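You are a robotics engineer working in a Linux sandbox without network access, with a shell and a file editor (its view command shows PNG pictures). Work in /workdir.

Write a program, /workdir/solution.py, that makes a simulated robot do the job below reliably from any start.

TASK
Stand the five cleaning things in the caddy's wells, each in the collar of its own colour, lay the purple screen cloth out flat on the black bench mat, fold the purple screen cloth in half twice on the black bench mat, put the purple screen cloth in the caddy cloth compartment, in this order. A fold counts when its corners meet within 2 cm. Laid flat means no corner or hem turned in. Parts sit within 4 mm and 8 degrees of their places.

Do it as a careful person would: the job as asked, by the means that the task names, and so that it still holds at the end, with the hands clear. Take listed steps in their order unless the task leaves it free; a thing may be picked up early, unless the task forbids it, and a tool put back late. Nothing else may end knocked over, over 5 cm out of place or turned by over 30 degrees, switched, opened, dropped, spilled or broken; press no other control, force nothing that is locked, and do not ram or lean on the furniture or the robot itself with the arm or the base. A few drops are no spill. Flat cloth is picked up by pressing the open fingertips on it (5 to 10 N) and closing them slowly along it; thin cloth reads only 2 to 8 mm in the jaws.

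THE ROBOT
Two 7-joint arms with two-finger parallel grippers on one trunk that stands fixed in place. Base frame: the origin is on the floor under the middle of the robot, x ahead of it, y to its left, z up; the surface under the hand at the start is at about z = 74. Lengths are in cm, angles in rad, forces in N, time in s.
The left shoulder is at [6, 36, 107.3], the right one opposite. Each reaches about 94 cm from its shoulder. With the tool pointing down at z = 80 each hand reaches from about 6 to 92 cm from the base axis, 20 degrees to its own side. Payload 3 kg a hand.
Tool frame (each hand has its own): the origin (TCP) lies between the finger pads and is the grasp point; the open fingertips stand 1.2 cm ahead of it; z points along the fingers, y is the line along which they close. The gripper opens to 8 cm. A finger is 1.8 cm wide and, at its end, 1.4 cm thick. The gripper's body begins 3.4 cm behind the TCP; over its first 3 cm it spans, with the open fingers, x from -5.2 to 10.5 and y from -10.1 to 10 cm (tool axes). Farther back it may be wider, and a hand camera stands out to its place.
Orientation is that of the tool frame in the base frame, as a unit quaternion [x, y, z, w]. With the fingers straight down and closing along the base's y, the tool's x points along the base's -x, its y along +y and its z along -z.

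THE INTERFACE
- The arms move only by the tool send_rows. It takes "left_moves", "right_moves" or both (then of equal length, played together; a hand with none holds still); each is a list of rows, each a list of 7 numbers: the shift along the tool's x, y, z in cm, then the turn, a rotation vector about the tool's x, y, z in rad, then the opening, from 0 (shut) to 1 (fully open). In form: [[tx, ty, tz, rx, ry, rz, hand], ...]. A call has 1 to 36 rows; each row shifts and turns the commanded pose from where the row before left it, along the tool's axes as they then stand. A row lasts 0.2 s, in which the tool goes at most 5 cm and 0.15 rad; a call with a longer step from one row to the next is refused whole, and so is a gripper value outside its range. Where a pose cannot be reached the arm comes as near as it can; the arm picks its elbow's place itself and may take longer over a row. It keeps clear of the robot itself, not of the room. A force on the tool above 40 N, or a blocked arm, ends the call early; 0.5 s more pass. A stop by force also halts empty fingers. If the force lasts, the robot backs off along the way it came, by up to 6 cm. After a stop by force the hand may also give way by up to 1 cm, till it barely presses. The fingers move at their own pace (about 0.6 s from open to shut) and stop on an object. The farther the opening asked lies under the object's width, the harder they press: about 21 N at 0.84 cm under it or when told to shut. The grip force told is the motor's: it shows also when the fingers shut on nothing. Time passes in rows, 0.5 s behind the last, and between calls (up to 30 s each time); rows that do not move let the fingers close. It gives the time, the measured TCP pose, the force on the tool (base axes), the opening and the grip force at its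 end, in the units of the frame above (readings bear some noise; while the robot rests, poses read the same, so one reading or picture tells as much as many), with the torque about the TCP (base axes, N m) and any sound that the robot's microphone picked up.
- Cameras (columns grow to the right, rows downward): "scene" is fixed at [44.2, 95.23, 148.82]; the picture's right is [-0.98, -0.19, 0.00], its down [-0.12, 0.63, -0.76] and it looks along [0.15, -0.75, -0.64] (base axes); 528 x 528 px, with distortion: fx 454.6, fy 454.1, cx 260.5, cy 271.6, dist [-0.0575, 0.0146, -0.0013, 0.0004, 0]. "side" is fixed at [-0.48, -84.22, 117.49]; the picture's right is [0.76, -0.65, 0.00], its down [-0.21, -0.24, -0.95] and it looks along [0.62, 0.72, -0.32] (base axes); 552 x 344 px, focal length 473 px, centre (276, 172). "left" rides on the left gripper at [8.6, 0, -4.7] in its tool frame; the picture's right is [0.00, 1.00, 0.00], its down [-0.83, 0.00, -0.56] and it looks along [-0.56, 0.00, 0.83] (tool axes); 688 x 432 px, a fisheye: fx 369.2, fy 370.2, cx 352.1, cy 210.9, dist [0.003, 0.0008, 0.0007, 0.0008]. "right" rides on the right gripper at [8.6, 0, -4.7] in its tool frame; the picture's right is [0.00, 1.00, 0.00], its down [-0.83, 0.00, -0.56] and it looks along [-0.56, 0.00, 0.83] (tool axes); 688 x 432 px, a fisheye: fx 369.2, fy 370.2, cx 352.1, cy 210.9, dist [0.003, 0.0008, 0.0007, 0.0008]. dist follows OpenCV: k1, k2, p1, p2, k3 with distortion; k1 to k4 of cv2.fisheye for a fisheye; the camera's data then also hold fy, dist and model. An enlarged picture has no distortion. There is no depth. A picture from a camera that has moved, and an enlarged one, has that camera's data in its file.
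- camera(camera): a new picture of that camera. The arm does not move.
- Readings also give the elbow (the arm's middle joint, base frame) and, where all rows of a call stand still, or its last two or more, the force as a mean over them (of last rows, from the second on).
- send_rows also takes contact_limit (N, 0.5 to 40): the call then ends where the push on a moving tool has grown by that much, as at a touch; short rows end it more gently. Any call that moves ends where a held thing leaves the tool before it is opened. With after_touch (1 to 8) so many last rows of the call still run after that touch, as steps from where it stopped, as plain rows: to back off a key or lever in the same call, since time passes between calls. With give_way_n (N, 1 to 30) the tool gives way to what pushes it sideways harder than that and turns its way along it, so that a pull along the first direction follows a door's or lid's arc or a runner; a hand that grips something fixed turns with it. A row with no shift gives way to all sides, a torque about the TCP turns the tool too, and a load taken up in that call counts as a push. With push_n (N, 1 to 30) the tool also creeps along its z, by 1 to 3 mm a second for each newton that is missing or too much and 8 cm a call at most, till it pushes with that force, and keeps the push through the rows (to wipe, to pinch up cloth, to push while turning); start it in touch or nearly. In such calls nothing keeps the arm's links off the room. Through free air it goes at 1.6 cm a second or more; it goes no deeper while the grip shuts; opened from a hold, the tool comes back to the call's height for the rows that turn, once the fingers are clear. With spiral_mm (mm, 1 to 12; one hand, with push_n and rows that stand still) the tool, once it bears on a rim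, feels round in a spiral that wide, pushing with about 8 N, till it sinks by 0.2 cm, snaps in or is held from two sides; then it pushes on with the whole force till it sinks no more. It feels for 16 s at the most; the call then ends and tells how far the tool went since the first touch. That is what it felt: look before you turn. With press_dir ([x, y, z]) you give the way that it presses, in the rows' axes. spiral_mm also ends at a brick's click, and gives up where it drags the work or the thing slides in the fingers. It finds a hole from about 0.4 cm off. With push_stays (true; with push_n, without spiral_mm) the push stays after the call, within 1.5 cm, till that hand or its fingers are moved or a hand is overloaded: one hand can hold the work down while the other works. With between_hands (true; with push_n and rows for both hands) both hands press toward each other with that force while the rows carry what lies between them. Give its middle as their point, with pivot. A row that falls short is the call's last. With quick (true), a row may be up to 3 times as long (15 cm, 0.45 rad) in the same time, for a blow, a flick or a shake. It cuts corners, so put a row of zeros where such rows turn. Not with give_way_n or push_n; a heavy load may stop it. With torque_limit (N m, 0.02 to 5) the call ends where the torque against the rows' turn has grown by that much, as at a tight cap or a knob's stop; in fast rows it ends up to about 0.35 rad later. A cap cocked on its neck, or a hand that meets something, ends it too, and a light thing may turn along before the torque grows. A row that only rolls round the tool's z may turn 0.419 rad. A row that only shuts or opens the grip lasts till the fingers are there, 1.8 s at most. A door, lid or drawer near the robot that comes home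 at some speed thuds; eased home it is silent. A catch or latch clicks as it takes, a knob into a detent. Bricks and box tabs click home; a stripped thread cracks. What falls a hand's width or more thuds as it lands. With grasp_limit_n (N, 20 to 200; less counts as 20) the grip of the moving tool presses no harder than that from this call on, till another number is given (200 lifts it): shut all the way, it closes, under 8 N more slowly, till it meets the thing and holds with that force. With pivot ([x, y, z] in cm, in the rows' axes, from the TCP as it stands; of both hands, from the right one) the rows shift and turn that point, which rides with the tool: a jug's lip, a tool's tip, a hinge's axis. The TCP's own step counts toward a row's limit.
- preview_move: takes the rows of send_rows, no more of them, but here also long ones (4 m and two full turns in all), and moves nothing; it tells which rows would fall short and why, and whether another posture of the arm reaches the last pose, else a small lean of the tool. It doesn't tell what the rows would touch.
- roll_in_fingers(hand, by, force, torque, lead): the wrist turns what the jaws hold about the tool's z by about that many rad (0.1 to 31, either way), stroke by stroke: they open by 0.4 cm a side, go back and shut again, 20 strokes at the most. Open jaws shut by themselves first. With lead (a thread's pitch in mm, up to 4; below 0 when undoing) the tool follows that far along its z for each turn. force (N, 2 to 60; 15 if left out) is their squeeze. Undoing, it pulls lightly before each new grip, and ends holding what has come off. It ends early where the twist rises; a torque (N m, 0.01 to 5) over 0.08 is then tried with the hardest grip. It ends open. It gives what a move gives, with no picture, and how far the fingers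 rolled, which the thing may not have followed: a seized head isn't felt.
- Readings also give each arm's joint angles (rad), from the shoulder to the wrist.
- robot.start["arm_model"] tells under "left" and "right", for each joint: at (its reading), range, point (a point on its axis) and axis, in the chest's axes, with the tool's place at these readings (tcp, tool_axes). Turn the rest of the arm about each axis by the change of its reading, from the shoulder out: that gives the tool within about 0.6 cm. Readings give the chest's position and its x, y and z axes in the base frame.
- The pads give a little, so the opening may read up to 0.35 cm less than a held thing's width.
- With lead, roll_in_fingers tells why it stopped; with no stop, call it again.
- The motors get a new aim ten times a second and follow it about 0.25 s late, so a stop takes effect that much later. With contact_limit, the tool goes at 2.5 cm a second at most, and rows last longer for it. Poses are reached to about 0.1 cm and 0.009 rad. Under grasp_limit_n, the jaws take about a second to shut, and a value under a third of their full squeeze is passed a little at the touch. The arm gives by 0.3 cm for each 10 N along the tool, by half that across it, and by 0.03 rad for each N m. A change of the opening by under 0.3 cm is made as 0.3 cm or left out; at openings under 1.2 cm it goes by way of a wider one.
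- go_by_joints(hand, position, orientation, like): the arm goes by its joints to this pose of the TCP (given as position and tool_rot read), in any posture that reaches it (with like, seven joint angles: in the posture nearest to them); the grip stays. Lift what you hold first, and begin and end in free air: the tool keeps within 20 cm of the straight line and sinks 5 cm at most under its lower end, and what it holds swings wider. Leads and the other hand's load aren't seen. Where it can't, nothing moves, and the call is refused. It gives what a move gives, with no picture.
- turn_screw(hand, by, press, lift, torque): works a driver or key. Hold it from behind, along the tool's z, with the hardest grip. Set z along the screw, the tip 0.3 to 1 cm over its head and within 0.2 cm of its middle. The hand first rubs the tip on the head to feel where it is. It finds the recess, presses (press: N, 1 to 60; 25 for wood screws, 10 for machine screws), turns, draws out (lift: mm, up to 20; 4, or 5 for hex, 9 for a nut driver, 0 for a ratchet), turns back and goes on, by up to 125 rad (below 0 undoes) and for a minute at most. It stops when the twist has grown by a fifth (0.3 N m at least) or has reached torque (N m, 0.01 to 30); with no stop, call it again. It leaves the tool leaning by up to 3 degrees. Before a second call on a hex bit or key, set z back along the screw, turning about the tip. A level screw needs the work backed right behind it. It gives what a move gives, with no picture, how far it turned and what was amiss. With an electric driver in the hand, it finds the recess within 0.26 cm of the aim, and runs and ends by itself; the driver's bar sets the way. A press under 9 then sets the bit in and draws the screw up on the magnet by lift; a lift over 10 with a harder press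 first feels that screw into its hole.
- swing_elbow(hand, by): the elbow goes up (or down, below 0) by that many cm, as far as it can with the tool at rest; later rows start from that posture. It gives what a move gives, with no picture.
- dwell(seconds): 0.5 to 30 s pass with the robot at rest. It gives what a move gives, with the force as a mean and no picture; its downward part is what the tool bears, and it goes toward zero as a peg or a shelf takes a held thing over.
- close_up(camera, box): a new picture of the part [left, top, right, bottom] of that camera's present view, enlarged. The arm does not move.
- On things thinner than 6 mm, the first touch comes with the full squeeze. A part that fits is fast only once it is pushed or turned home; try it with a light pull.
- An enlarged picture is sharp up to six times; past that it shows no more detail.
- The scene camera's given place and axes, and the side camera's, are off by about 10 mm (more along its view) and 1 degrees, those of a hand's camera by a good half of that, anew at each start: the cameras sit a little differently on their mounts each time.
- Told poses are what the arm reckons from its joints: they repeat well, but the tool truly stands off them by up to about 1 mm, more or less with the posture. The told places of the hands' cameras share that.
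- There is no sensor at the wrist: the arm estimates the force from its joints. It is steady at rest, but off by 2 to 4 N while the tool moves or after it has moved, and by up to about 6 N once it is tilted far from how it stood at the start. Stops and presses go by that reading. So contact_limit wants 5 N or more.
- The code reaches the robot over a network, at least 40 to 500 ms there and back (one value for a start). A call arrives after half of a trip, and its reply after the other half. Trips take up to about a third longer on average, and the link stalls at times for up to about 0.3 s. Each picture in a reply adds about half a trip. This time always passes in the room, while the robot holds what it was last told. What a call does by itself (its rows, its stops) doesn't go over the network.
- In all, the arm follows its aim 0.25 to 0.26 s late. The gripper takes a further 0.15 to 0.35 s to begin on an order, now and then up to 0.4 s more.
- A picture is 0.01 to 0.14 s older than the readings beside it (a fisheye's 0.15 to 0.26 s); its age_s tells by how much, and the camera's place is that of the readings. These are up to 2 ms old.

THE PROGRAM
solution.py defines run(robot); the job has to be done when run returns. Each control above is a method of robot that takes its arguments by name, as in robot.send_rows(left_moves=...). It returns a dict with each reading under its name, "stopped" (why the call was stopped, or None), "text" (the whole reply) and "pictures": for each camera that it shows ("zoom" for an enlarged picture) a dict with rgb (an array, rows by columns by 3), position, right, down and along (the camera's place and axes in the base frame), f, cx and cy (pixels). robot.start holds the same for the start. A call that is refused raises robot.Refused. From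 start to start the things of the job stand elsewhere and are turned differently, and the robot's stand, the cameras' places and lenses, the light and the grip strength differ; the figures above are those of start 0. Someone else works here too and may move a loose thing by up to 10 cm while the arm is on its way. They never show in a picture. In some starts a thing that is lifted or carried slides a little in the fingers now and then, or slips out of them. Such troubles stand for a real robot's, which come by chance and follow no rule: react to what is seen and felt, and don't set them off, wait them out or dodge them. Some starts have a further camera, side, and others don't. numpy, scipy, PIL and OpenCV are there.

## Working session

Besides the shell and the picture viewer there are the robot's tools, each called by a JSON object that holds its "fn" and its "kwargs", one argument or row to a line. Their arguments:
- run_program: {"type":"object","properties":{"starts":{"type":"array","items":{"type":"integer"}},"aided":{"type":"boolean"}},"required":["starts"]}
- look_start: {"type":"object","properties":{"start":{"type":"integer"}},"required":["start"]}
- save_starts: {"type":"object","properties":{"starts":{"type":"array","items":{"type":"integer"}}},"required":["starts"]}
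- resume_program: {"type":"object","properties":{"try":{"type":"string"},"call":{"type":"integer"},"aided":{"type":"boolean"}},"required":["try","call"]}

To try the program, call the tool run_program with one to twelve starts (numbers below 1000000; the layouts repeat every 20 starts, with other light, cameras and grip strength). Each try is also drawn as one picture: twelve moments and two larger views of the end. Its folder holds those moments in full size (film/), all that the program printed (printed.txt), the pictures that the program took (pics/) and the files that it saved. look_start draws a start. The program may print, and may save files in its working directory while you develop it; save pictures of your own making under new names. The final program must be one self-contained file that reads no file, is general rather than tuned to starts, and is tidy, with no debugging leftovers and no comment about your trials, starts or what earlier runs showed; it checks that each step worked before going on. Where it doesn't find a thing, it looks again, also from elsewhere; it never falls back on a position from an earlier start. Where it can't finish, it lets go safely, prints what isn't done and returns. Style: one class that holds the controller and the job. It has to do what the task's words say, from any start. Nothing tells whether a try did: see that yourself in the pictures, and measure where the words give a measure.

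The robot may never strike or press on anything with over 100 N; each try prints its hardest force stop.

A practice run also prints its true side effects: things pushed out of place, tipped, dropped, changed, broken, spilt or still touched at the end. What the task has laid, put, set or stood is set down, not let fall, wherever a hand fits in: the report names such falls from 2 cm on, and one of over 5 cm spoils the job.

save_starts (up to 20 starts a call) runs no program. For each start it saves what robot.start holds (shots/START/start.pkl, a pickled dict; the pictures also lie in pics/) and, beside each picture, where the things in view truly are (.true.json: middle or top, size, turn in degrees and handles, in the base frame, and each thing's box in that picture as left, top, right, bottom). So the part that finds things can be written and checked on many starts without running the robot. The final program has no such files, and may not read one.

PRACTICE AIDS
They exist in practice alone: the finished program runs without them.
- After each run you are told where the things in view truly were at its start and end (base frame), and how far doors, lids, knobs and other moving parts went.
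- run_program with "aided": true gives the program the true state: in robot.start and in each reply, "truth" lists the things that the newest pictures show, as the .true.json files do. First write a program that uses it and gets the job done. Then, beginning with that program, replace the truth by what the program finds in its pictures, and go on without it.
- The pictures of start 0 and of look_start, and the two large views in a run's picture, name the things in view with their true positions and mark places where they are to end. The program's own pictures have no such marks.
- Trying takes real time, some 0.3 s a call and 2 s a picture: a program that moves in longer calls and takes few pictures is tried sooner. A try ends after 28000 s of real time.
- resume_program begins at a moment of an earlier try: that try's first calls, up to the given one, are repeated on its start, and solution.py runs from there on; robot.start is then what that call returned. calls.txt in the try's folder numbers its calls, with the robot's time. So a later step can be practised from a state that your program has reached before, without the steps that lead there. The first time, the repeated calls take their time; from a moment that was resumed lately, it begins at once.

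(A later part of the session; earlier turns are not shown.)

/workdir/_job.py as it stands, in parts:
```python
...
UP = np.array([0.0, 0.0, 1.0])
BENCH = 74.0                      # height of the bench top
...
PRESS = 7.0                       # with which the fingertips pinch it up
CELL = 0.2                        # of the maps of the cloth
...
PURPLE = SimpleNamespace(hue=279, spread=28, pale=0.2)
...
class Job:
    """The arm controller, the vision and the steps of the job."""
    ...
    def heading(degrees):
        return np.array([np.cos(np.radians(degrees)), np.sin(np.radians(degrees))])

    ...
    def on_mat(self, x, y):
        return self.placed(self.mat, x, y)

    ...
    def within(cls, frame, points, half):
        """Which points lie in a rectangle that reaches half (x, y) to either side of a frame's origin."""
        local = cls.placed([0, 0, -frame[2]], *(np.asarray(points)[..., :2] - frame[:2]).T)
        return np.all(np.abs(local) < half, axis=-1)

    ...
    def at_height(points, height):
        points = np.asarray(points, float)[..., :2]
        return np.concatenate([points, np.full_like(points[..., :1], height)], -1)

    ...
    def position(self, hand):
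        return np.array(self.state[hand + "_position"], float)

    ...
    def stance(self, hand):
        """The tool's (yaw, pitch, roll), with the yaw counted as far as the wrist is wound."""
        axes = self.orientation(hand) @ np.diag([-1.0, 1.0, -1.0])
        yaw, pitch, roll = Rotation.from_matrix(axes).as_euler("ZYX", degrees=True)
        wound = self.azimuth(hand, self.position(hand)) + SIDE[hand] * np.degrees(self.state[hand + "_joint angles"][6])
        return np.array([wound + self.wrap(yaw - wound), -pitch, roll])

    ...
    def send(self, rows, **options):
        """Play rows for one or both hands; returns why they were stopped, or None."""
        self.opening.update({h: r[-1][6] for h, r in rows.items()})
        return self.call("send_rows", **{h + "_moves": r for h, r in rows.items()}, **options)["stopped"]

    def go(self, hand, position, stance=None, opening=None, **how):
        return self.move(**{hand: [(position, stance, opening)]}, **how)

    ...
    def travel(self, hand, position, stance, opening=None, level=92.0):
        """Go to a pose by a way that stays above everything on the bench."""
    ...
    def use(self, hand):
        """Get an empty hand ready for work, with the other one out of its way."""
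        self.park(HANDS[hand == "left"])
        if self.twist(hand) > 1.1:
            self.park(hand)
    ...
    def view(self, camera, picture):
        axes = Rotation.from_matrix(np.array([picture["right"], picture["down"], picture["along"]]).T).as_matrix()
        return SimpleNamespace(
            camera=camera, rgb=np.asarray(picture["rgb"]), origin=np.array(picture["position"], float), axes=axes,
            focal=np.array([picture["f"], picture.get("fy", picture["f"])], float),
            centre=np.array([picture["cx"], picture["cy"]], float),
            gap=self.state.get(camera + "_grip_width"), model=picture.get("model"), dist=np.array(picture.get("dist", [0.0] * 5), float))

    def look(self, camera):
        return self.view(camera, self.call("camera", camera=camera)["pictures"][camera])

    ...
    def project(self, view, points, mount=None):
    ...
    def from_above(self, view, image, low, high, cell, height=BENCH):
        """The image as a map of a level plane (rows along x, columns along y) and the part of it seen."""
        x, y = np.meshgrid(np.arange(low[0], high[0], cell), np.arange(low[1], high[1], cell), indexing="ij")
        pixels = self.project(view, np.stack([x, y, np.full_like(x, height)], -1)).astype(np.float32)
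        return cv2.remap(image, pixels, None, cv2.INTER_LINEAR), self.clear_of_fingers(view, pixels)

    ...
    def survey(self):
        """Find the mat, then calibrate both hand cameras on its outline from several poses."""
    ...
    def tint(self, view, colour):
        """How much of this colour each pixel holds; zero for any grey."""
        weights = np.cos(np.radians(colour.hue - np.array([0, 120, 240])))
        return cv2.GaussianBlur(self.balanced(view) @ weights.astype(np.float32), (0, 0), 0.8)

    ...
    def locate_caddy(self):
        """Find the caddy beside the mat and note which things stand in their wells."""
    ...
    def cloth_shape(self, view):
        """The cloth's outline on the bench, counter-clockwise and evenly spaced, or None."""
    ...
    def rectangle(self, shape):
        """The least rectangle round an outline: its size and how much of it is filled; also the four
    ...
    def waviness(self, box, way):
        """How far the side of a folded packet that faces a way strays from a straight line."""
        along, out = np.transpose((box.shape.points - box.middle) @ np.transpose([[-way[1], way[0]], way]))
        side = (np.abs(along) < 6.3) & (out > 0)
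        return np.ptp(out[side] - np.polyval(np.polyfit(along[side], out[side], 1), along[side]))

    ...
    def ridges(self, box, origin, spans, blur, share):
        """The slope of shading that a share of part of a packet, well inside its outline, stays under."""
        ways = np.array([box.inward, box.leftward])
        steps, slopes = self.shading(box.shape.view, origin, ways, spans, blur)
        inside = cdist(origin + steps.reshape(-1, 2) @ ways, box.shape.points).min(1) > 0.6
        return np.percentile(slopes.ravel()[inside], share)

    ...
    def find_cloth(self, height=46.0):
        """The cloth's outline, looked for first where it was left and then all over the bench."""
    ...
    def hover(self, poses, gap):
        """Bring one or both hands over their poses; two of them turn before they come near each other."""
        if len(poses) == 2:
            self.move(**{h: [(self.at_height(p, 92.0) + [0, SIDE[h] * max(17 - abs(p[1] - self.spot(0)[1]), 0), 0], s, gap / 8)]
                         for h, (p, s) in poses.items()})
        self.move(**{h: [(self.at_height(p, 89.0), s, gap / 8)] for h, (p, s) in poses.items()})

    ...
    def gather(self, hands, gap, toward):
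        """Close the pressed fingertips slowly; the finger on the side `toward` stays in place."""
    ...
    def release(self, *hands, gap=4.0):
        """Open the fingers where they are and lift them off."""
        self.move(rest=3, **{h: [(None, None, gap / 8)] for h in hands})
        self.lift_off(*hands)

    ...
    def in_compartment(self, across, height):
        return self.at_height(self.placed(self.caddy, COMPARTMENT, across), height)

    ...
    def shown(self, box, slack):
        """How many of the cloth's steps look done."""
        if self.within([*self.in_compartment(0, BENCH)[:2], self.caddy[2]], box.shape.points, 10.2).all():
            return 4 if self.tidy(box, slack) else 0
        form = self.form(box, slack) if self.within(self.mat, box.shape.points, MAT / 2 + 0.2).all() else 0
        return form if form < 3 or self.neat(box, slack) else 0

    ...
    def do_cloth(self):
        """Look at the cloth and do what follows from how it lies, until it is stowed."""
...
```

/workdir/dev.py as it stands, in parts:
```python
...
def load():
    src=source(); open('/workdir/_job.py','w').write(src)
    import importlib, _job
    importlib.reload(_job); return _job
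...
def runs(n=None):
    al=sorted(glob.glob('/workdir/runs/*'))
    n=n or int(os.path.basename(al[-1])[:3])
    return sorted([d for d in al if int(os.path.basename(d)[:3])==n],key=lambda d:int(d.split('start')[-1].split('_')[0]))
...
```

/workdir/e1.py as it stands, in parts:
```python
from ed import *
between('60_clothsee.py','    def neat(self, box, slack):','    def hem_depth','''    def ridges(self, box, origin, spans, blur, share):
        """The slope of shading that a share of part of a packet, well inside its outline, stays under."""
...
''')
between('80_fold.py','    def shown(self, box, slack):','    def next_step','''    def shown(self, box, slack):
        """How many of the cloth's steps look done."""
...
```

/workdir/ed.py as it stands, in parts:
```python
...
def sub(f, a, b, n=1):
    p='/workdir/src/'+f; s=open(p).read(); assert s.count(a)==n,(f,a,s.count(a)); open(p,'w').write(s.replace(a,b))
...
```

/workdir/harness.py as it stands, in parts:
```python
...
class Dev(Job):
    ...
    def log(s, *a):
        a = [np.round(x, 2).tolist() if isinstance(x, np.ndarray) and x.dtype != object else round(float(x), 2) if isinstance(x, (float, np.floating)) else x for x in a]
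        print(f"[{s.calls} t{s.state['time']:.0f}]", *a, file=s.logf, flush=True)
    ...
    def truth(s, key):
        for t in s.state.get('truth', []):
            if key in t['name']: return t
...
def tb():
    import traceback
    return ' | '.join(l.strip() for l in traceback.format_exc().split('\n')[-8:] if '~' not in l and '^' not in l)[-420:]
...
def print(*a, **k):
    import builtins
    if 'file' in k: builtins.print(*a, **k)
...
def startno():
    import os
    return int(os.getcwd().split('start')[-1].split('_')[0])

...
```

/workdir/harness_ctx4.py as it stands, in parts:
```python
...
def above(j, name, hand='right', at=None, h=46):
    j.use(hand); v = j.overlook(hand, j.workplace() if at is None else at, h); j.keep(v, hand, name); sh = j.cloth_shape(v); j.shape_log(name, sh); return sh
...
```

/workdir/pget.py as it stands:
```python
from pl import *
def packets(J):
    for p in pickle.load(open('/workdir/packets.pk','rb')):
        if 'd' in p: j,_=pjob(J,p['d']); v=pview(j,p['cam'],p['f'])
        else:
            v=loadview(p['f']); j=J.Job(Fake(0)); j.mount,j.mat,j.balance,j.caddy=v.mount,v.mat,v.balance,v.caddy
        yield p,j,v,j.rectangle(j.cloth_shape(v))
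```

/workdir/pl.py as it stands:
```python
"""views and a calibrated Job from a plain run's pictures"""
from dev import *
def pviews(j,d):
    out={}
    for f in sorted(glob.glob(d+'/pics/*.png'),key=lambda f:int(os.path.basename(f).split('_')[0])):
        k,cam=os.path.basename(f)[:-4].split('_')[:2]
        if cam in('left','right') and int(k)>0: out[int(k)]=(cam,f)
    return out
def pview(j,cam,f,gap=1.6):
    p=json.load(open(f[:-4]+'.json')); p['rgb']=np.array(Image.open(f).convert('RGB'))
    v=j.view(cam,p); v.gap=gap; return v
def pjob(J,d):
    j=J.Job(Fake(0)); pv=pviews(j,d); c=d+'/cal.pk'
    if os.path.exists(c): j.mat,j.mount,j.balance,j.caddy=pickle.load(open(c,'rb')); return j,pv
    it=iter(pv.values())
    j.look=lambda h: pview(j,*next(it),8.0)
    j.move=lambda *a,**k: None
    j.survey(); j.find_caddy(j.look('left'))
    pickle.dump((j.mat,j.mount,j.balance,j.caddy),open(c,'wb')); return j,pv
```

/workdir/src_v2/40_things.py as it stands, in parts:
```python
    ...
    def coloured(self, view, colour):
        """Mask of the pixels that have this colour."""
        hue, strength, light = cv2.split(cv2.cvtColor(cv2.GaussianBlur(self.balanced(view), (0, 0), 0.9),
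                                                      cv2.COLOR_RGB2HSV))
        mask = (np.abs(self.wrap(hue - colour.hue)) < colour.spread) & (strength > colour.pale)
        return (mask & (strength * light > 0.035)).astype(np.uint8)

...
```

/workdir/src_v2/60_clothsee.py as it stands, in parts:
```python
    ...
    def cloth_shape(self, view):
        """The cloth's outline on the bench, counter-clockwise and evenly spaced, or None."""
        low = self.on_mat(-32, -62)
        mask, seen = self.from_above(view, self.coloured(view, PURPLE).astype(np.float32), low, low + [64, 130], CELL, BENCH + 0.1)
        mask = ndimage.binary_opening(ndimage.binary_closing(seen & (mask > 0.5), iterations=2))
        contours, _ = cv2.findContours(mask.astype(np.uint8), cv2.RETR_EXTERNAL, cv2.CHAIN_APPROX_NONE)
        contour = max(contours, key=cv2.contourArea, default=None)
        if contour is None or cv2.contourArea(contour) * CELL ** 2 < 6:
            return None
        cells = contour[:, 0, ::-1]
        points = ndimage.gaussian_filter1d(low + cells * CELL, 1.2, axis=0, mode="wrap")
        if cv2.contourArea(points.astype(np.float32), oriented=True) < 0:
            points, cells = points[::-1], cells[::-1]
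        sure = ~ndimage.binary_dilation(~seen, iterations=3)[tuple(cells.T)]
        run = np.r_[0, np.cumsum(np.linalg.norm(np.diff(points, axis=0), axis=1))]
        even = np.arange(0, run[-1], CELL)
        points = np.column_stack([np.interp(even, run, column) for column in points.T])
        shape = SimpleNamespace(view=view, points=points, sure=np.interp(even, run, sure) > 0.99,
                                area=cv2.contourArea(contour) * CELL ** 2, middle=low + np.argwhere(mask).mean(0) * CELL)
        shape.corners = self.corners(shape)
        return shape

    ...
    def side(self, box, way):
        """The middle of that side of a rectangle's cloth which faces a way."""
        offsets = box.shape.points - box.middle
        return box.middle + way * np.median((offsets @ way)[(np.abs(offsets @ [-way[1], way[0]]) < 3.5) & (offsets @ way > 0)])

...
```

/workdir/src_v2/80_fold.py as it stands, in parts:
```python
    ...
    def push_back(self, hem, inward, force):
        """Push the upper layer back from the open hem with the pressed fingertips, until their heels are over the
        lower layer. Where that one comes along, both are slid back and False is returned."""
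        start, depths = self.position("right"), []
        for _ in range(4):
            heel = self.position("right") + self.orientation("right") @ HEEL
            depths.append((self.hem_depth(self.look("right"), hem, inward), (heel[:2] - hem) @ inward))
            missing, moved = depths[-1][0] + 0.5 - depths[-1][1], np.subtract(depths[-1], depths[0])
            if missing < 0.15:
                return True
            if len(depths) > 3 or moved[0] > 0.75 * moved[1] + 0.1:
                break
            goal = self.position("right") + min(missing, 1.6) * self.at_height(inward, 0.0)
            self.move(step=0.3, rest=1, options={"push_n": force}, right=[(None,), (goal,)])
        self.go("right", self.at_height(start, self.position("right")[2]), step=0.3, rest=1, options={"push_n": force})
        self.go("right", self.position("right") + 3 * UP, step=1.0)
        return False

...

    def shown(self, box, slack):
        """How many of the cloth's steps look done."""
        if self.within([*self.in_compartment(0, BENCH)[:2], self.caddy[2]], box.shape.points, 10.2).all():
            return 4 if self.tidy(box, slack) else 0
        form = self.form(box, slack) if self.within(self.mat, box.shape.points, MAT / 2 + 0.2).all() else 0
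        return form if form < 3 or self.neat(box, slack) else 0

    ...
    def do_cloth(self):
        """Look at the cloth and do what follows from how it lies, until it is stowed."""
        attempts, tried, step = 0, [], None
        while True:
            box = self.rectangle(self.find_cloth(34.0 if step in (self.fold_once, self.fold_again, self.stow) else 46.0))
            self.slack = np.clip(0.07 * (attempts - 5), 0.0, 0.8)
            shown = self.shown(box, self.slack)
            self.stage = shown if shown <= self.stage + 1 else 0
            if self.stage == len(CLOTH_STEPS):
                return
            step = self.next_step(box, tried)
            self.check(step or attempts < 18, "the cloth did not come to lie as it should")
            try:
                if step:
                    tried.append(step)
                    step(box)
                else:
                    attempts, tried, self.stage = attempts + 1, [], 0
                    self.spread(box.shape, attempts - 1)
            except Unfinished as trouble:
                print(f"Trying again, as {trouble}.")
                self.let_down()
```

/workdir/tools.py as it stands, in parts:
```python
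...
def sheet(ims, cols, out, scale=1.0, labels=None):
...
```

View /workdir/v/a.png

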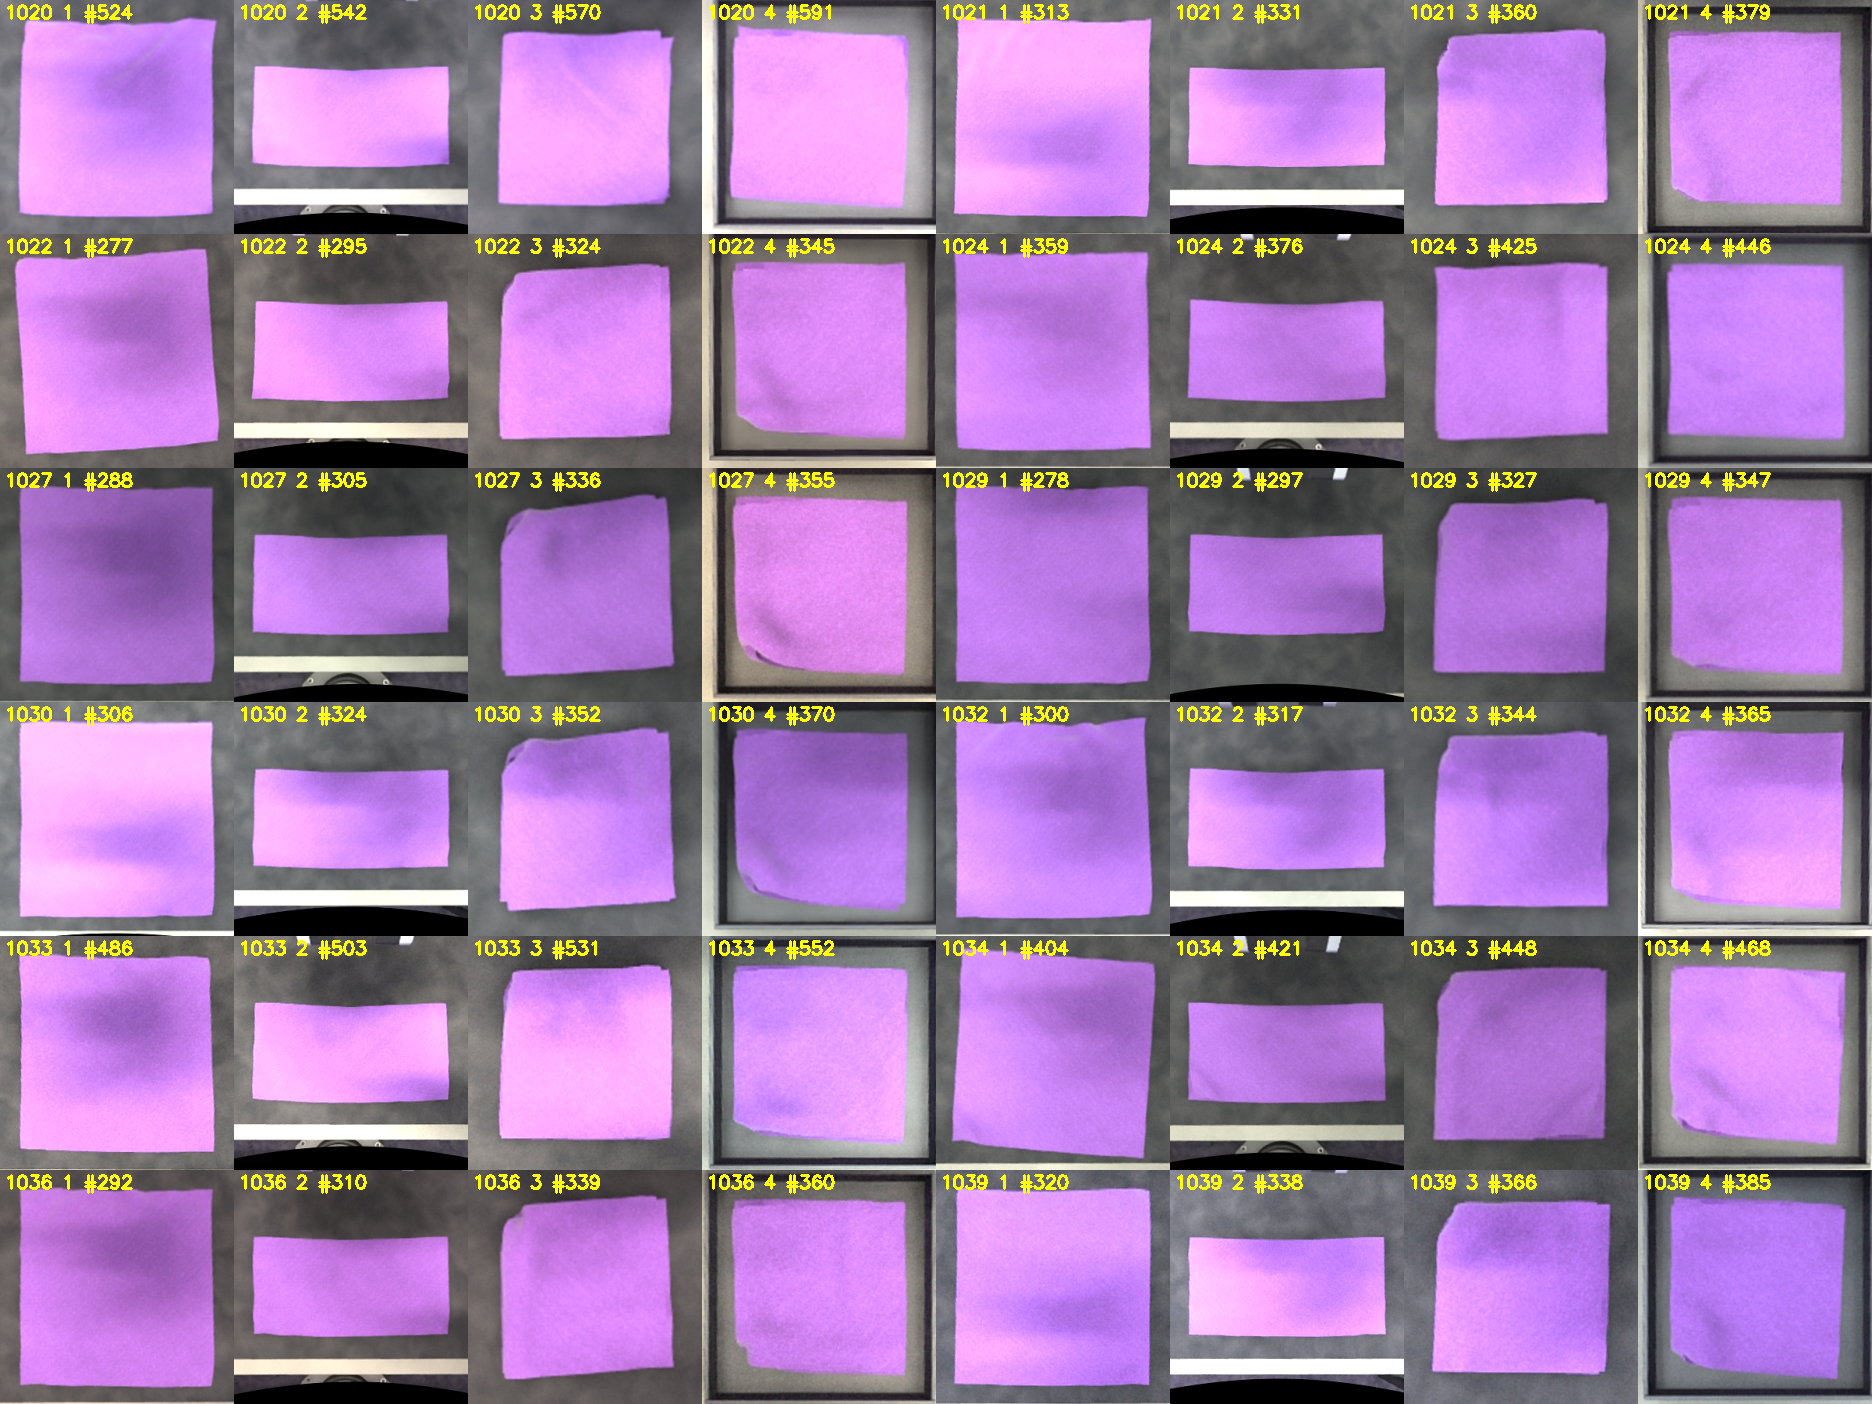

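```bash
cd /workdir && python3 pcol.py 64 68 && cat > ev4.py <<'EOF'
from pget import *
J=load()
for p,j,v,b in packets(J):
    if p['tag'].startswith('68'):
        ways=np.array([b.inward,b.leftward])
        if p['stowed']: print('   ',p['tag'],'stowed',j.shown(b,0),'%.2f'%j.ridges(b,b.middle,[(-6.2,6.2)]*2,1.5,98), np.round(b.size,1), round(b.filled,2), [round(j.waviness(b,-w),2) for w in ways])
        else: print(p['tag'],j.shown(b,0),'corner %.2f'%j.ridges(b,b.tips[1],[(0.7,4.5)]*2,1.5,95),'ridge %.2f'%j.ridges(b,b.middle,((-6.5,4.5),(-5.0,6.0)),2.9,98),'wav %.2f'%j.waviness(b,-b.inward),np.round(b.gaps,1),np.round(b.size,1))
EOF
python3 ev4.py; python3 seq.py 63 | cut -c1-400
```

```text
218
68/1020/335r 3 corner 0.10 ridge 0.08 wav 0.24 [0.2 0.3 1.7 0.4] [16.4 16.7]
68/1020/342l 3 corner 0.07 ridge 0.07 wav 0.26 [0.1 0.2 1.7 0.4] [16.4 16.4]
    68/1020/356l stowed 0 0.12 [17.8 16.9] 0.86 [np.float64(0.39), np.float64(0.87)]
68/1020/570r 3 corner 0.11 ridge 0.07 wav 0.18 [0.3 0.5 0.4 0.4] [16.7 16.4]
68/1020/577l 3 corner 0.07 ridge 0.08 wav 0.22 [0.3 0.7 0.3 0.3] [16.7 16.3]
    68/1020/591l stowed 4 0.06 [16.4 16.8] 0.96 [np.float64(0.18), np.float64(0.33)]
68/1021/360r 3 corner 0.09 ridge 0.08 wav 0.22 [0.1 0.3 1.3 0.4] [16.6 16.2]
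68/1021/366l 3 corner 0.11 ridge 0.08 wav 0.17 [0.1 0.4 1.3 0.2] [16.6 16.3]
    68/1021/379l stowed 4 0.10 [16.4 16.2] 0.97 [np.float64(0.38), np.float64(0.0)]
68/1022/324r 3 corner 0.08 ridge 0.07 wav 0.18 [0.2 0.6 1.4 0.3] [16.6 16.4]
68/1022/331l 3 corner 0.08 ridge 0.07 wav 0.19 [0.2 0.6 1.4 0.3] [16.6 16.2]
    68/1022/345l stowed 4 0.10 [16.6 16.4] 0.95 [np.float64(0.58), np.float64(0.03)]
68/1024/425r 3 corner 0.07 ridge 0.06 wav 0.18 [0.4 0.4 0.2 0.4] [16.8 16.5]
68/1024/432l 3 corner 0.07 ridge 0.06 wav 0.24 [0.4 0.4 0.1 0.5] [17.  16.4]
    68/1024/446l stowed 4 0.08 [16.6 16.8] 0.97 [np.float64(0.19), np.float64(0.06)]
68/1027/336r 3 corner 0.08 ridge 0.10 wav 0.15 [0.4 0.4 1.4 0.2] [17.  16.4]
68/1027/343l 3 corner 0.07 ridge 0.09 wav 0.19 [0.4 0.3 1.3 0.2] [16.8 16.3]
    68/1027/355l stowed 4 0.14 [16.4 16.8] 0.93 [np.float64(0.76), np.float64(0.18)]
68/1029/327r 3 corner 0.09 ridge 0.06 wav 0.21 [0.2 0.4 1.2 0.4] [16.8 16.5]
68/1029/334l 3 corner 0.08 ridge 0.07 wav 0.14 [0.2 0.4 1.2 0.4] [16.8 16.4]
    68/1029/347l stowed 4 0.08 [16.8 16.6] 0.94 [np.float64(0.48), np.float64(0.09)]
68/1030/352r 3 corner 0.08 ridge 0.14 wav 0.21 [0.6 0.5 1.3 0.3] [16.9 16.7]
68/1030/357l 3 corner 0.07 ridge 0.10 wav 0.18 [0.5 0.5 1.3 0.3] [16.9 16.6]
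    68/1030/370l stowed 4 0.12 [16.7 16.9] 0.93 [np.float64(0.62), np.float64(0.18)]
68/1032/344r 3 corner 0.09 ridge 0.10 wav 0.12 [0.3 0.1 1.2 0.4] [16.6 16.6]
68/1032/352l 3 corner 0.11 ridge 0.10 wav 0.12 [0.2 0.2 1.3 0.4] [16.6 16.4]
    68/1032/365l stowed 4 0.13 [16.6 16.7] 0.95 [np.float64(0.57), np.float64(0.22)]
68/1033/333r 3 corner 0.08 ridge 0.08 wav 0.02 [0.3 0.4 1.2 0.5] [16.5 16.2]
68/1033/341l 3 corner 0.08 ridge 0.08 wav 0.20 [0.3 0.6 1.  0.5] [16.6 16.4]
68/1033/531r 3 corner 0.09 ridge 0.07 wav 0.18 [0.3 0.4 0.9 0.5] [16.6 16.4]
68/1033/539l 3 corner 0.07 ridge 0.07 wav 0.21 [0.4 0.5 1.  0.5] [16.6 16.4]
    68/1033/552l stowed 4 0.11 [16.6 16.5] 0.95 [np.float64(0.5), np.float64(0.22)]
68/1034/448r 3 corner 0.13 ridge 0.07 wav 0.08 [0.1 0.4 1.4 0.4] [16.6 16.2]
68/1034/455l 0 corner 0.16 ridge 0.08 wav 0.16 [0.  0.4 1.3 0.5] [16.6 16.2]
    68/1034/468l stowed 4 0.12 [16.3 16.5] 0.94 [np.float64(0.47), np.float64(0.17)]
68/1036/339r 3 corner 0.09 ridge 0.08 wav 0.17 [0.3 0.4 1.6 0.5] [16.7 16.6]
68/1036/346l 3 corner 0.08 ridge 0.08 wav 0.18 [0.3 0.4 1.8 0.6] [16.9 16.4]
    68/1036/360l stowed 4 0.10 [16.6 16.4] 0.95 [np.float64(0.43), np.float64(0.16)]
68/1039/366r 3 corner 0.11 ridge 0.11 wav 0.27 [0.1 0.5 1.8 0.3] [16.4 16.8]
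68/1039/372l 3 corner 0.10 ridge 0.09 wav 0.18 [0.1 0.5 1.7 0.3] [16.4 16.5]
    68/1039/385l stowed 4 0.10 [16.6 16.5] 0.94 [np.float64(0.66), np.float64(0.16)]
start400 | 21:B0(0.19) 4/0.1 toss 37/0.2 hold_across s37.3 26/0.2 hold_along s25.7 | 81:B0(0.65) draw_back lay | 93:B0(0.83) take_hem s28.4 | 119:B0(0.77) draw_back lay | 130:B1(1.0) fold_once | 146:B2(0.51)d0.4 fold_again | 184:B3(0.26)d1.0 | 190:B3(0.26)d1.0 stow | 203:B3(0.26)d0.8 DONE469 END469
start401 | 21:B0(0.21) 4/0.1 toss 38/0.3 pf hold_across s38.3 30/0.3 hold_along s28.5 | 91:B0(0.76) draw_back lay | 102:B1(0.99) fold_once | 118:B2(0.51)d0.2 fold_again | 144:B3(0.26)d1.2 | 150:B3(0.26)d1.2 stow | 162:B3(0.25)d1.0 DONE430 END430
start402 | 21:B0(0.23) 8/0.3 toss 40/0.4 hold_across s39.5 30/0.2 pf hold_along s28.5 | 90:B0(0.76) draw_back lay | 102:B1(1.0) fold_once | 118:B2(0.5)d0.6 fold_again | 143:B3(0.25)d1.9 | 150:B3(0.25)d1.9 stow | 162:B3(0.25)d1.6 DONE389 END389
start403 | 21:B0(0.21) 9/0.3 toss 39/0.3 hold_across s39.6 29/0.0 hold_along s28.5 | 80:B0(0.76) draw_back lay | 91:B1(0.99) smooth | 96:B1(0.99) fold_once | 112:B2(0.51)d0.2 fold_again | 139:B3(0.25)d1.1 | 144:B3(0.25)d1.1 stow | 156:B0(0.26) DONE387 END387
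start404 | 21:B0(0.18) 9/0.3 toss pf 32/0.3 !not_lie_free | 59:B0(0.38) 37/0.4 hold_across s36.9 29/0.2 hold_along s28.4 | 110:B0(0.76) draw_back lay | 122:B1(1.0) fold_once | 138:B2(0.5)d0.5 fold_again | 168:B3(0.26)d1.3 | 174:B3(0.26)d1.3 stow | 186:B3(0.26)d1.1 DONE519 END519
start405 | 21:B0(0.23) 11/0.4 toss 38/0.2 hold_across s39.7 30/0.1 hold_along s28.2 | 80:B0(0.76) draw_back lay | 92:B1(1.0) fold_once | 108:B2(0.51)d0.6 fold_again | 140:B3(0.26)d0.9 | 145:B3(0.26)d0.9 stow | 158:B3(0.26)d1.3 DONE394 END394
start407 | 21:B0(0.19) 9/0.2 toss 39/0.3 hold_across s39.1 29/0.2 hold_along s28.5 | 81:B0(0.76) draw_back lay | 93:B1(1.0) LOST fold_once | 110:B2(0.5)d0.4 fold_again | 137:B3(0.26)d1.5 | 145:B3(0.26)d1.5 stow | 157:B3(0.26)d1.4 DONE366 END366
start409 | 21:B0(0.16) 14/0.2 toss 36/0.4 hold_across s37.9 29/0.0 hold_along s28.4 | 81:B0(0.74) draw_back lay | 93:B1(1.0) LOST fold_once | 111:B2(0.5)d0.4 fold_again | 142:B3(0.26)d1.1 | 148:B3(0.26)d1.1 stow | 160:B3(0.26)d0.8 DONE370 END370
start410 | 21:B0(0.25) 6/0.5 toss 36/2.0 hold_across s40.0 28/0.4 pf hold_along s28.3 | 90:B0(0.76) draw_back lay | 101:B0(0.99) smooth | 109:B0(1.0) smooth | 120:B0(1.0) take_hem s28.5 | 147:B0(0.77) draw_back lay | 158:B1(1.0) fold_once | 174:B2(0.53)d0.7 fold_again | 200:B3(0.25)d1.7 | 206:B3(0.25)d1.7 stow | 218:B3(0.26)d1.5 DONE580 END580
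start412 | 24:B0(0.24) 7/0.2 toss 39/0.5 hold_across s39.3 30/0.2 hold_along s28.5 | 86:B0(0.76) draw_back lay | 97:B1(0.99) fold_once | 113:B2(0.5)d0.4 fold_again | 138:B3(0.26)d1.0 | 145:B3(0.26)d1.0 stow | 158:B3(0.25)d1.1 DONE358 END358
start413 | 21:B0(0.26) 14/0.4 toss 38/0.5 hold_across s39.3 29/0.1 hold_along s28.4 | 80:B0(0.76) draw_back lay | 91:B1(0.99) fold_once | 107:B2(0.51)d0.5 fold_again | 133:B3(0.26)d1.3 | 140:B3(0.26)d1.3 stow | 153:B3(0.26)d1.4 DONE358 END358
start414 | 21:B0(0.18) 5/0.3 toss 37/0.3 hold_across s38.7 22/0.2 pf hold_along s23.9 | 91:B0(0.83) draw_back lay | 103:B0(0.97) smooth | 111:B0(0.97) take_hem s28.5 | 140:B0(0.75) draw_back lay | 152:B1(1.0) fold_once | 168:B2(0.52)d1.0 fold_again | 196:B3(0.26)d1.0 | 202:B3(0.26)d1.0 stow | 215:B3(0.26)d0.7 DONE503 END503
```

```bash
cd /workdir && cat > rng.py <<'EOF'
import sys,glob,os,numpy as np
from tools import sheet
from PIL import Image
d,a,b=sys.argv[1],int(sys.argv[2]),int(sys.argv[3]); ims=[];labs=[]
for f in sorted(glob.glob(f'runs/{d}/pics/*.png'),key=lambda f:int(os.path.basename(f).split('_')[0])):
    k=int(os.path.basename(f).split('_')[0])
    if a<=k<=b: ims.append(np.array(Image.open(f).convert('RGB'))); labs.append(os.path.basename(f))
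sheet(ims,3,'v/a.png',0.8,labs)
EOF
python3 rng.py 068_start1033 330 375; sed -n 285,325p runs/068_start1033/calls.txt | cut -c1-200
```

```text
285 598.8 s swing_elbow
286 603.0 s send_rows
287 607.3 s send_rows
288 607.4 s camera
289 610.8 s send_rows
290 612.0 s swing_elbow
291 613.5 s go_by_joints
292 616.1 s send_rows
293 616.3 s camera
294 619.9 s send_rows
295 621.0 s swing_elbow
296 621.2 s camera
297 625.0 s send_rows
298 626.8 s send_rows
299 628.6 s send_rows
300 629.7 s send_rows
301 633.0 s send_rows
302 634.4 s send_rows
303 642.3 s send_rows
304 645.5 s send_rows
305 646.9 s send_rows
306 648.9 s send_rows
307 650.8 s send_rows
308 650.9 s camera
309 652.9 s send_rows
310 658.5 s send_rows
311 660.5 s send_rows
312 661.9 s send_rows
313 664.0 s send_rows
314 665.1 s send_rows
315 674.5 s send_rows
316 676.0 s send_rows
317 682.6 s send_rows
318 684.1 s swing_elbow
319 686.2 s dwell
320 690.5 s send_rows
321 692.5 s send_rows
322 694.4 s send_rows
323 697.6 s send_rows
324 700.2 s send_rows
325 700.4 s camera
```

View /workdir/v/a.png

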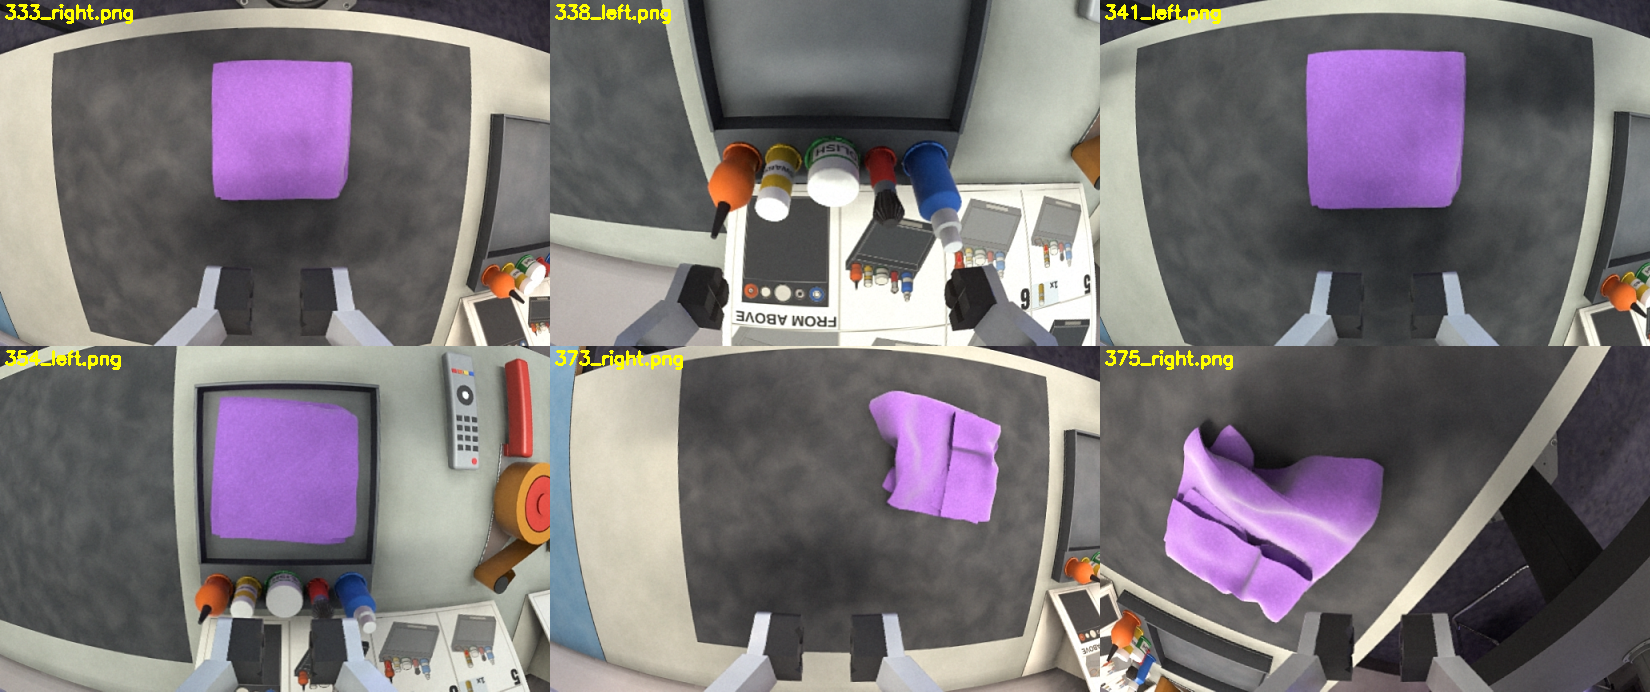

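```bash
cd /workdir && cat > dbg.py <<'EOF'
from pl import *
from tools import sheet
J=load(); ims=[]
for d,k in (('068_start1033',354),('068_start1020',356)):
    j,pv=pjob(J,'runs/'+d); v=pview(j,*pv[k]); sh=j.cloth_shape(v); b=j.rectangle(sh)
    print(sh.sure.mean(),b.size,b.filled,b.gaps,j.shown(b,0),[j.waviness(b,-w) for w in (b.inward,b.leftward)],j.ridges(b,b.middle,[(-6.2,6.2)]*2,1.5,98), j.within([*j.in_compartment(0,74)[:2],j.caddy[2]],sh.points,10.2).all())
    im=v.rgb.copy(); m=j.coloured(v,J.PURPLE)
    u=j.project(v,j.at_height(sh.points,74.1)).astype(np.int32); cv2.polylines(im,[u],True,(0,255,0))
    ims+=[cv2.resize(im[20:320,200:500],None,fx=2,fy=2),cv2.resize(np.dstack([m*255]*3).astype(np.uint8)[20:320,200:500],None,fx=2,fy=2)]
sheet(ims,2,'v/a.png',1,['']*4)
EOF
python3 dbg.py; sed -n 1,18p src/40_things.py
```

```text
1.0 [18.34882053 18.58531062] 0.8098680173353804 [1.18494129 1.24387547 0.98893817 0.50537588] 0 [np.float64(2.404222409416146), np.float64(1.3871821454429973)] 0.08355711 False
1.0 [17.81125399 16.90313315] 0.857419974314236 [1.29659673 1.00005979 0.75258453 0.80341513] 0 [np.float64(0.38992821544256895), np.float64(0.8669755478167076)] 0.12358899 False
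    # ------------------------------------------------------------------ seeing the five things

    def balanced(self, view):
        return (view.rgb * (self.balance.get(view.camera, np.ones(3)) / 255)).astype(np.float32)

    def coloured(self, view, colour):
        """Mask of the pixels that have this colour."""
        hue, strength, light = cv2.split(cv2.cvtColor(cv2.GaussianBlur(self.balanced(view), (0, 0), 0.9),
                                                      cv2.COLOR_RGB2HSV))
        mask = (np.abs(self.wrap(hue - colour.hue)) < colour.spread) & (strength > colour.pale)
        return (mask & (strength * light > 0.035)).astype(np.uint8)

    def tint(self, view, colour):
        """How much of this colour each pixel holds; zero for any grey."""
        weights = np.cos(np.radians(colour.hue - np.array([0, 120, 240])))
        return cv2.GaussianBlur(self.balanced(view) @ weights.astype(np.float32), (0, 0), 0.8)

    def outline(self, view, thing, foot, axis, beyond=0.0):
```

View /workdir/v/a.png

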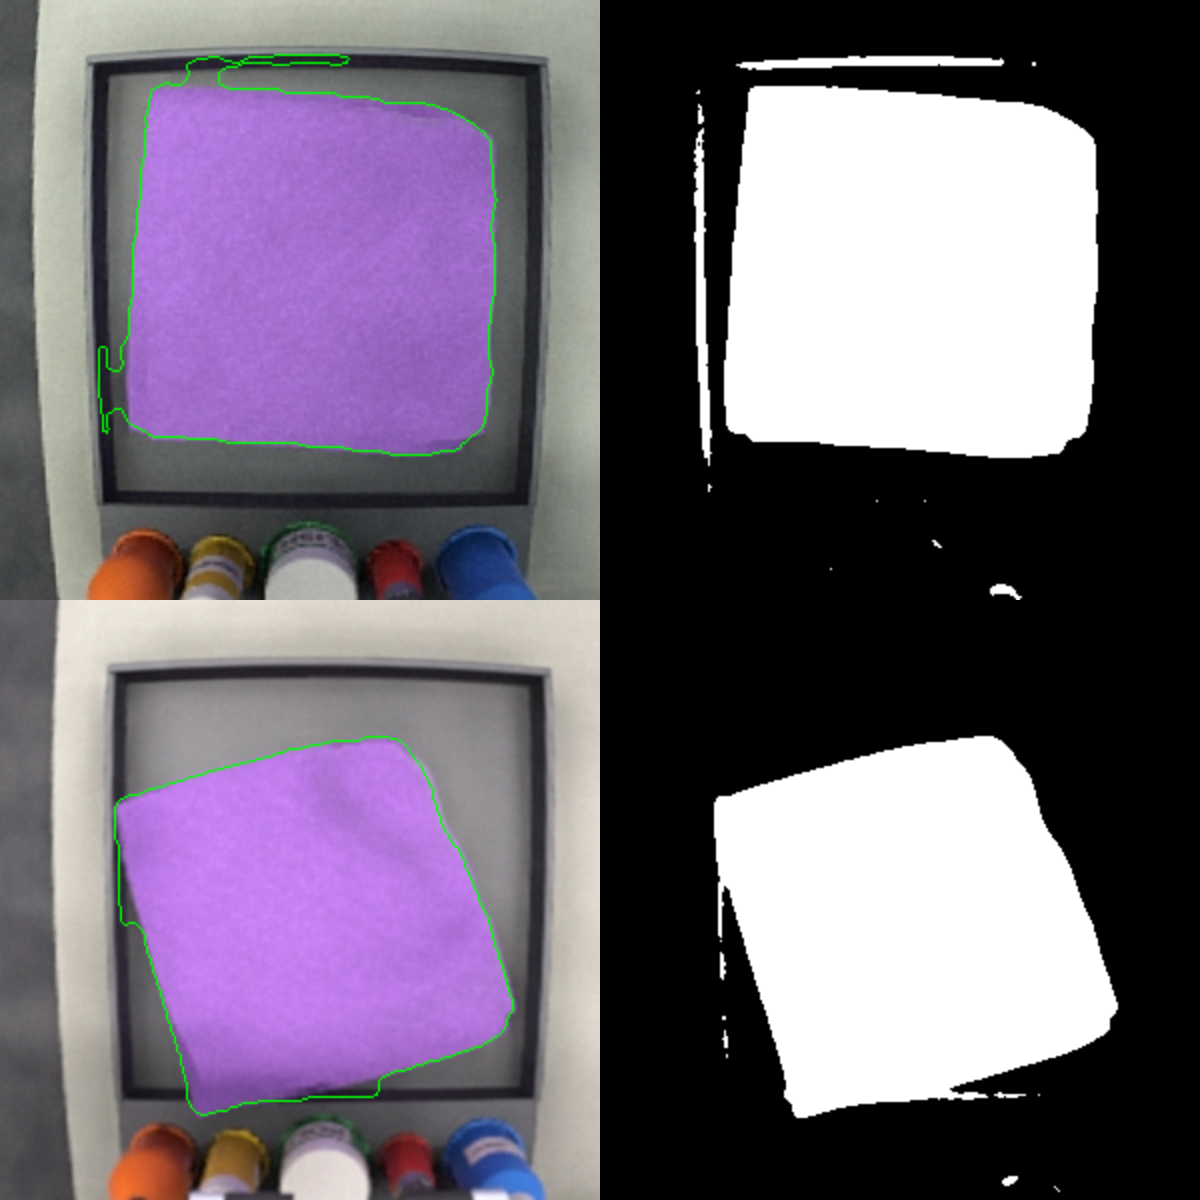

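```bash
cd /workdir && cat > e2.py <<'EOF'
from ed import *
sub('60_clothsee.py','''        low = self.on_mat(-32, -62)
        mask, seen = self.from_above(view, self.coloured(view, PURPLE).astype(np.float32), low, low + [64, 130], CELL, BENCH + 0.1)
''','''        low, tint = self.on_mat(-32, -62), self.tint(view, PURPLE)
        purple = self.coloured(view, PURPLE) & ndimage.binary_dilation(tint > 0.25 * np.percentile(tint, 99.5), iterations=2)
        mask, seen = self.from_above(view, purple.astype(np.float32), low, low + [64, 130], CELL, BENCH + 0.1)
''')
sub('80_fold.py','''    def shown(self, box, slack):''','''    def curl(self, box):
        """How high a packet's loose corners stand over the rest of its right side: seen at a slant from the left,
        they reach out beyond the outline seen from above."""
        edge = self.side(box, -box.leftward)
        self.use("left")
        self.travel("left", self.at_height(edge - 20 * self.heading(-65), 89.0), (-65, 20), 0.2)
        shape = self.cloth_shape(self.look("left"))
        if not shape:
            return np.inf
        out = (shape.points - edge) @ -box.leftward
        beyond = cdist(shape.points[out > out.max() - 5], box.shape.points).min(1)
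        eye = shape.view.origin
        return (beyond.max() - np.median(beyond)) * (eye[2] - BENCH) / ((eye[:2] - edge) @ box.leftward)

    def shown(self, box, slack):''')
sub('80_fold.py','''            self.stage = shown if shown <= self.stage + 1 else 0
''','''            self.stage = shown if shown <= self.stage + 1 and (shown < 3 or self.curl(box) < 1.0 + self.slack) else 0
''')
sub('80_fold.py','depths[-1][0] + 0.5 - depths[-1][1]','depths[-1][0] + 0.7 - depths[-1][1]')
EOF
python3 e2.py && python3 dbg.py && cat > cmpmask.py <<'EOF'
# compare outlines old vs new mask on all plain pictures of some runs
from pl import *
import importlib.util
J=load()
src=''.join(open(f).read() for f in sorted(glob.glob('src_v2/*.py'))); open('_old.py','w').write(src); import _old
n=0;diff=[]
for d in runs(68)[:6]+runs(64)[:3]:
    j,pv=pjob(J,d); o,_=pjob(_old,d)
    for k,(cam,f) in pv.items():
        if k<150: continue
        v=pview(j,cam,f); a=j.cloth_shape(v); b=o.cloth_shape(v); n+=1
        if (a is None)!=(b is None): diff.append((99,d[-4:],k,a and round(a.area),b and round(b.area)))
        elif a: D=J.cdist(a.points,b.points); diff.append((round(max(D.min(0).max(),D.min(1).max()),2),d[-4:],k,round(a.area),round(b.area)))
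diff.sort(reverse=True); print(n,diff[:25], np.median([x[0] for x in diff]))
EOF
python3 cmpmask.py
```

```text
1.0 [16.54587618 17.30419754] 0.9373653900766045 [1.26982917 0.4046331  0.99157659 0.43309992] 4 [np.float64(0.365068474843099), np.float64(0.17635457662859721)] 0.08385903 True
1.0 [16.64785115 16.8918206 ] 0.907285367794117 [1.29104558 0.50221494 0.74941251 0.50189756] 0 [np.float64(0.7453247829482565), np.float64(0.288453910330162)] 0.10493267 False
310 [(np.float64(4.6), '1001', 164, 248, 256), (np.float64(2.01), '1001', 413, 125, 131), (np.float64(1.04), '1029', 243, 521, 523), (np.float64(1.03), '1024', 269, 387, 389), (np.float64(1.0), '1003', 267, 276, 277), (np.float64(0.97), '1029', 223, 499, 500), (np.float64(0.86), '1024', 286, 468, 469), (np.float64(0.86), '1020', 356, 255, 258), (np.float64(0.83), '1024', 164, 93, 94), (np.float64(0.8), '1021', 223, 512, 514), (np.float64(0.76), '1029', 209, 381, 383), (np.float64(0.76), '1001', 303, 402, 403), (np.float64(0.76), '1000', 295, 309, 310), (np.float64(0.67), '1020', 495, 109, 110), (np.float64(0.65), '1001', 274, 192, 193), (np.float64(0.63), '1000', 265, 512, 513), (np.float64(0.59), '1027', 235, 500, 501), (np.float64(0.56), '1003', 172, 179, 179), (np.float64(0.56), '1001', 286, 385, 386), (np.float64(0.52), '1020', 375, 312, 313), (np.float64(0.51), '1020', 226, 372, 373), (np.float64(0.47), '1003', 236, 496, 497), (np.float64(0.46), '1022', 225, 489, 490), (np.float64(0.4), '1003', 234, 512, 513), (np.float64(0.38), '1022', 223, 507, 508)] 0.0
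```

```bash
cd /workdir && cat > dbg2.py <<'EOF'
from pl import *
from tools import sheet
J=load(); import _old; ims=[]
for d,k in (('064_start1001',164),('064_start1001',413),('068_start1029',243),('068_start1024',269)):
    j,pv=pjob(J,'runs/'+d); o,_=pjob(_old,'runs/'+d); v=pview(j,*pv[k]); im=v.rgb.copy()
    for x,c in ((o,(255,0,0)),(j,(0,255,0))):
        u=j.project(v,j.at_height(x.cloth_shape(v).points,74.1)).astype(np.int32); cv2.polylines(im,[u],True,c)
    ims.append(im)
sheet(ims,2,'v/a.png',1,['']*4)
EOF
python3 dbg2.py
cat > exp12.py <<'EOF'
def _curl(s, box):
    t = s.truth('purple'); c = np.array(t['own_corners'])
    r = Job.curl(s, box)
    s.log('CURL', float(r), 'z', np.sort(c[:, 2]), 'dz', float(np.ptp(c[:, 2])), 'spread', float(cdist(c, c).max()), s.position('left'), np.round(s.stance('left')))
    return min(r, 0.5)
Dev.curl = _curl
def run(robot):
    j = Dev(robot); n = j.N = startno(); j.cap = 760
    try:
        j.survey(); j.locate_caddy(); j.cloth_place = j.on_mat(-3, -41)
        j.do_cloth(); j.log('DONE'); j.cap = 900
        for d in (3.0, 2.4):
            box = j.rectangle(j.find_cloth(34.0))
            p = box.tips[3] - d * box.inward + (d + 0.5) * box.leftward
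            poses = {'left': (j.at_height(p, BENCH + 2), (-45 if n % 2 else 45, 14, 0))}
            j.hover(poses, 3.0)
            j.go('left', j.at_height(p, BENCH + 4.5), step=1.5)
            j.go('left', j.at_height(p, BENCH + 1.8), step=0.5, options={'contact_limit': 6})
            j.send({'left': [[0.0] * 6 + [3 / 8]] * 2}, push_n=PRESS)
            j.gather(['left'], 3.0, (0, 0)); j.go('left', j.position('left') + 0.6 * UP, step=0.4); j.release('left', gap=2.5)
            box = j.rectangle(j.find_cloth(34.0)); j.log('TIDY', j.shown(box, 0)); j.curl(box)
    except Exception as e:
        j.log(tb())
    j.log('END')
EOF
python3 dev.py exp12.py
```

```text
(no output)
```

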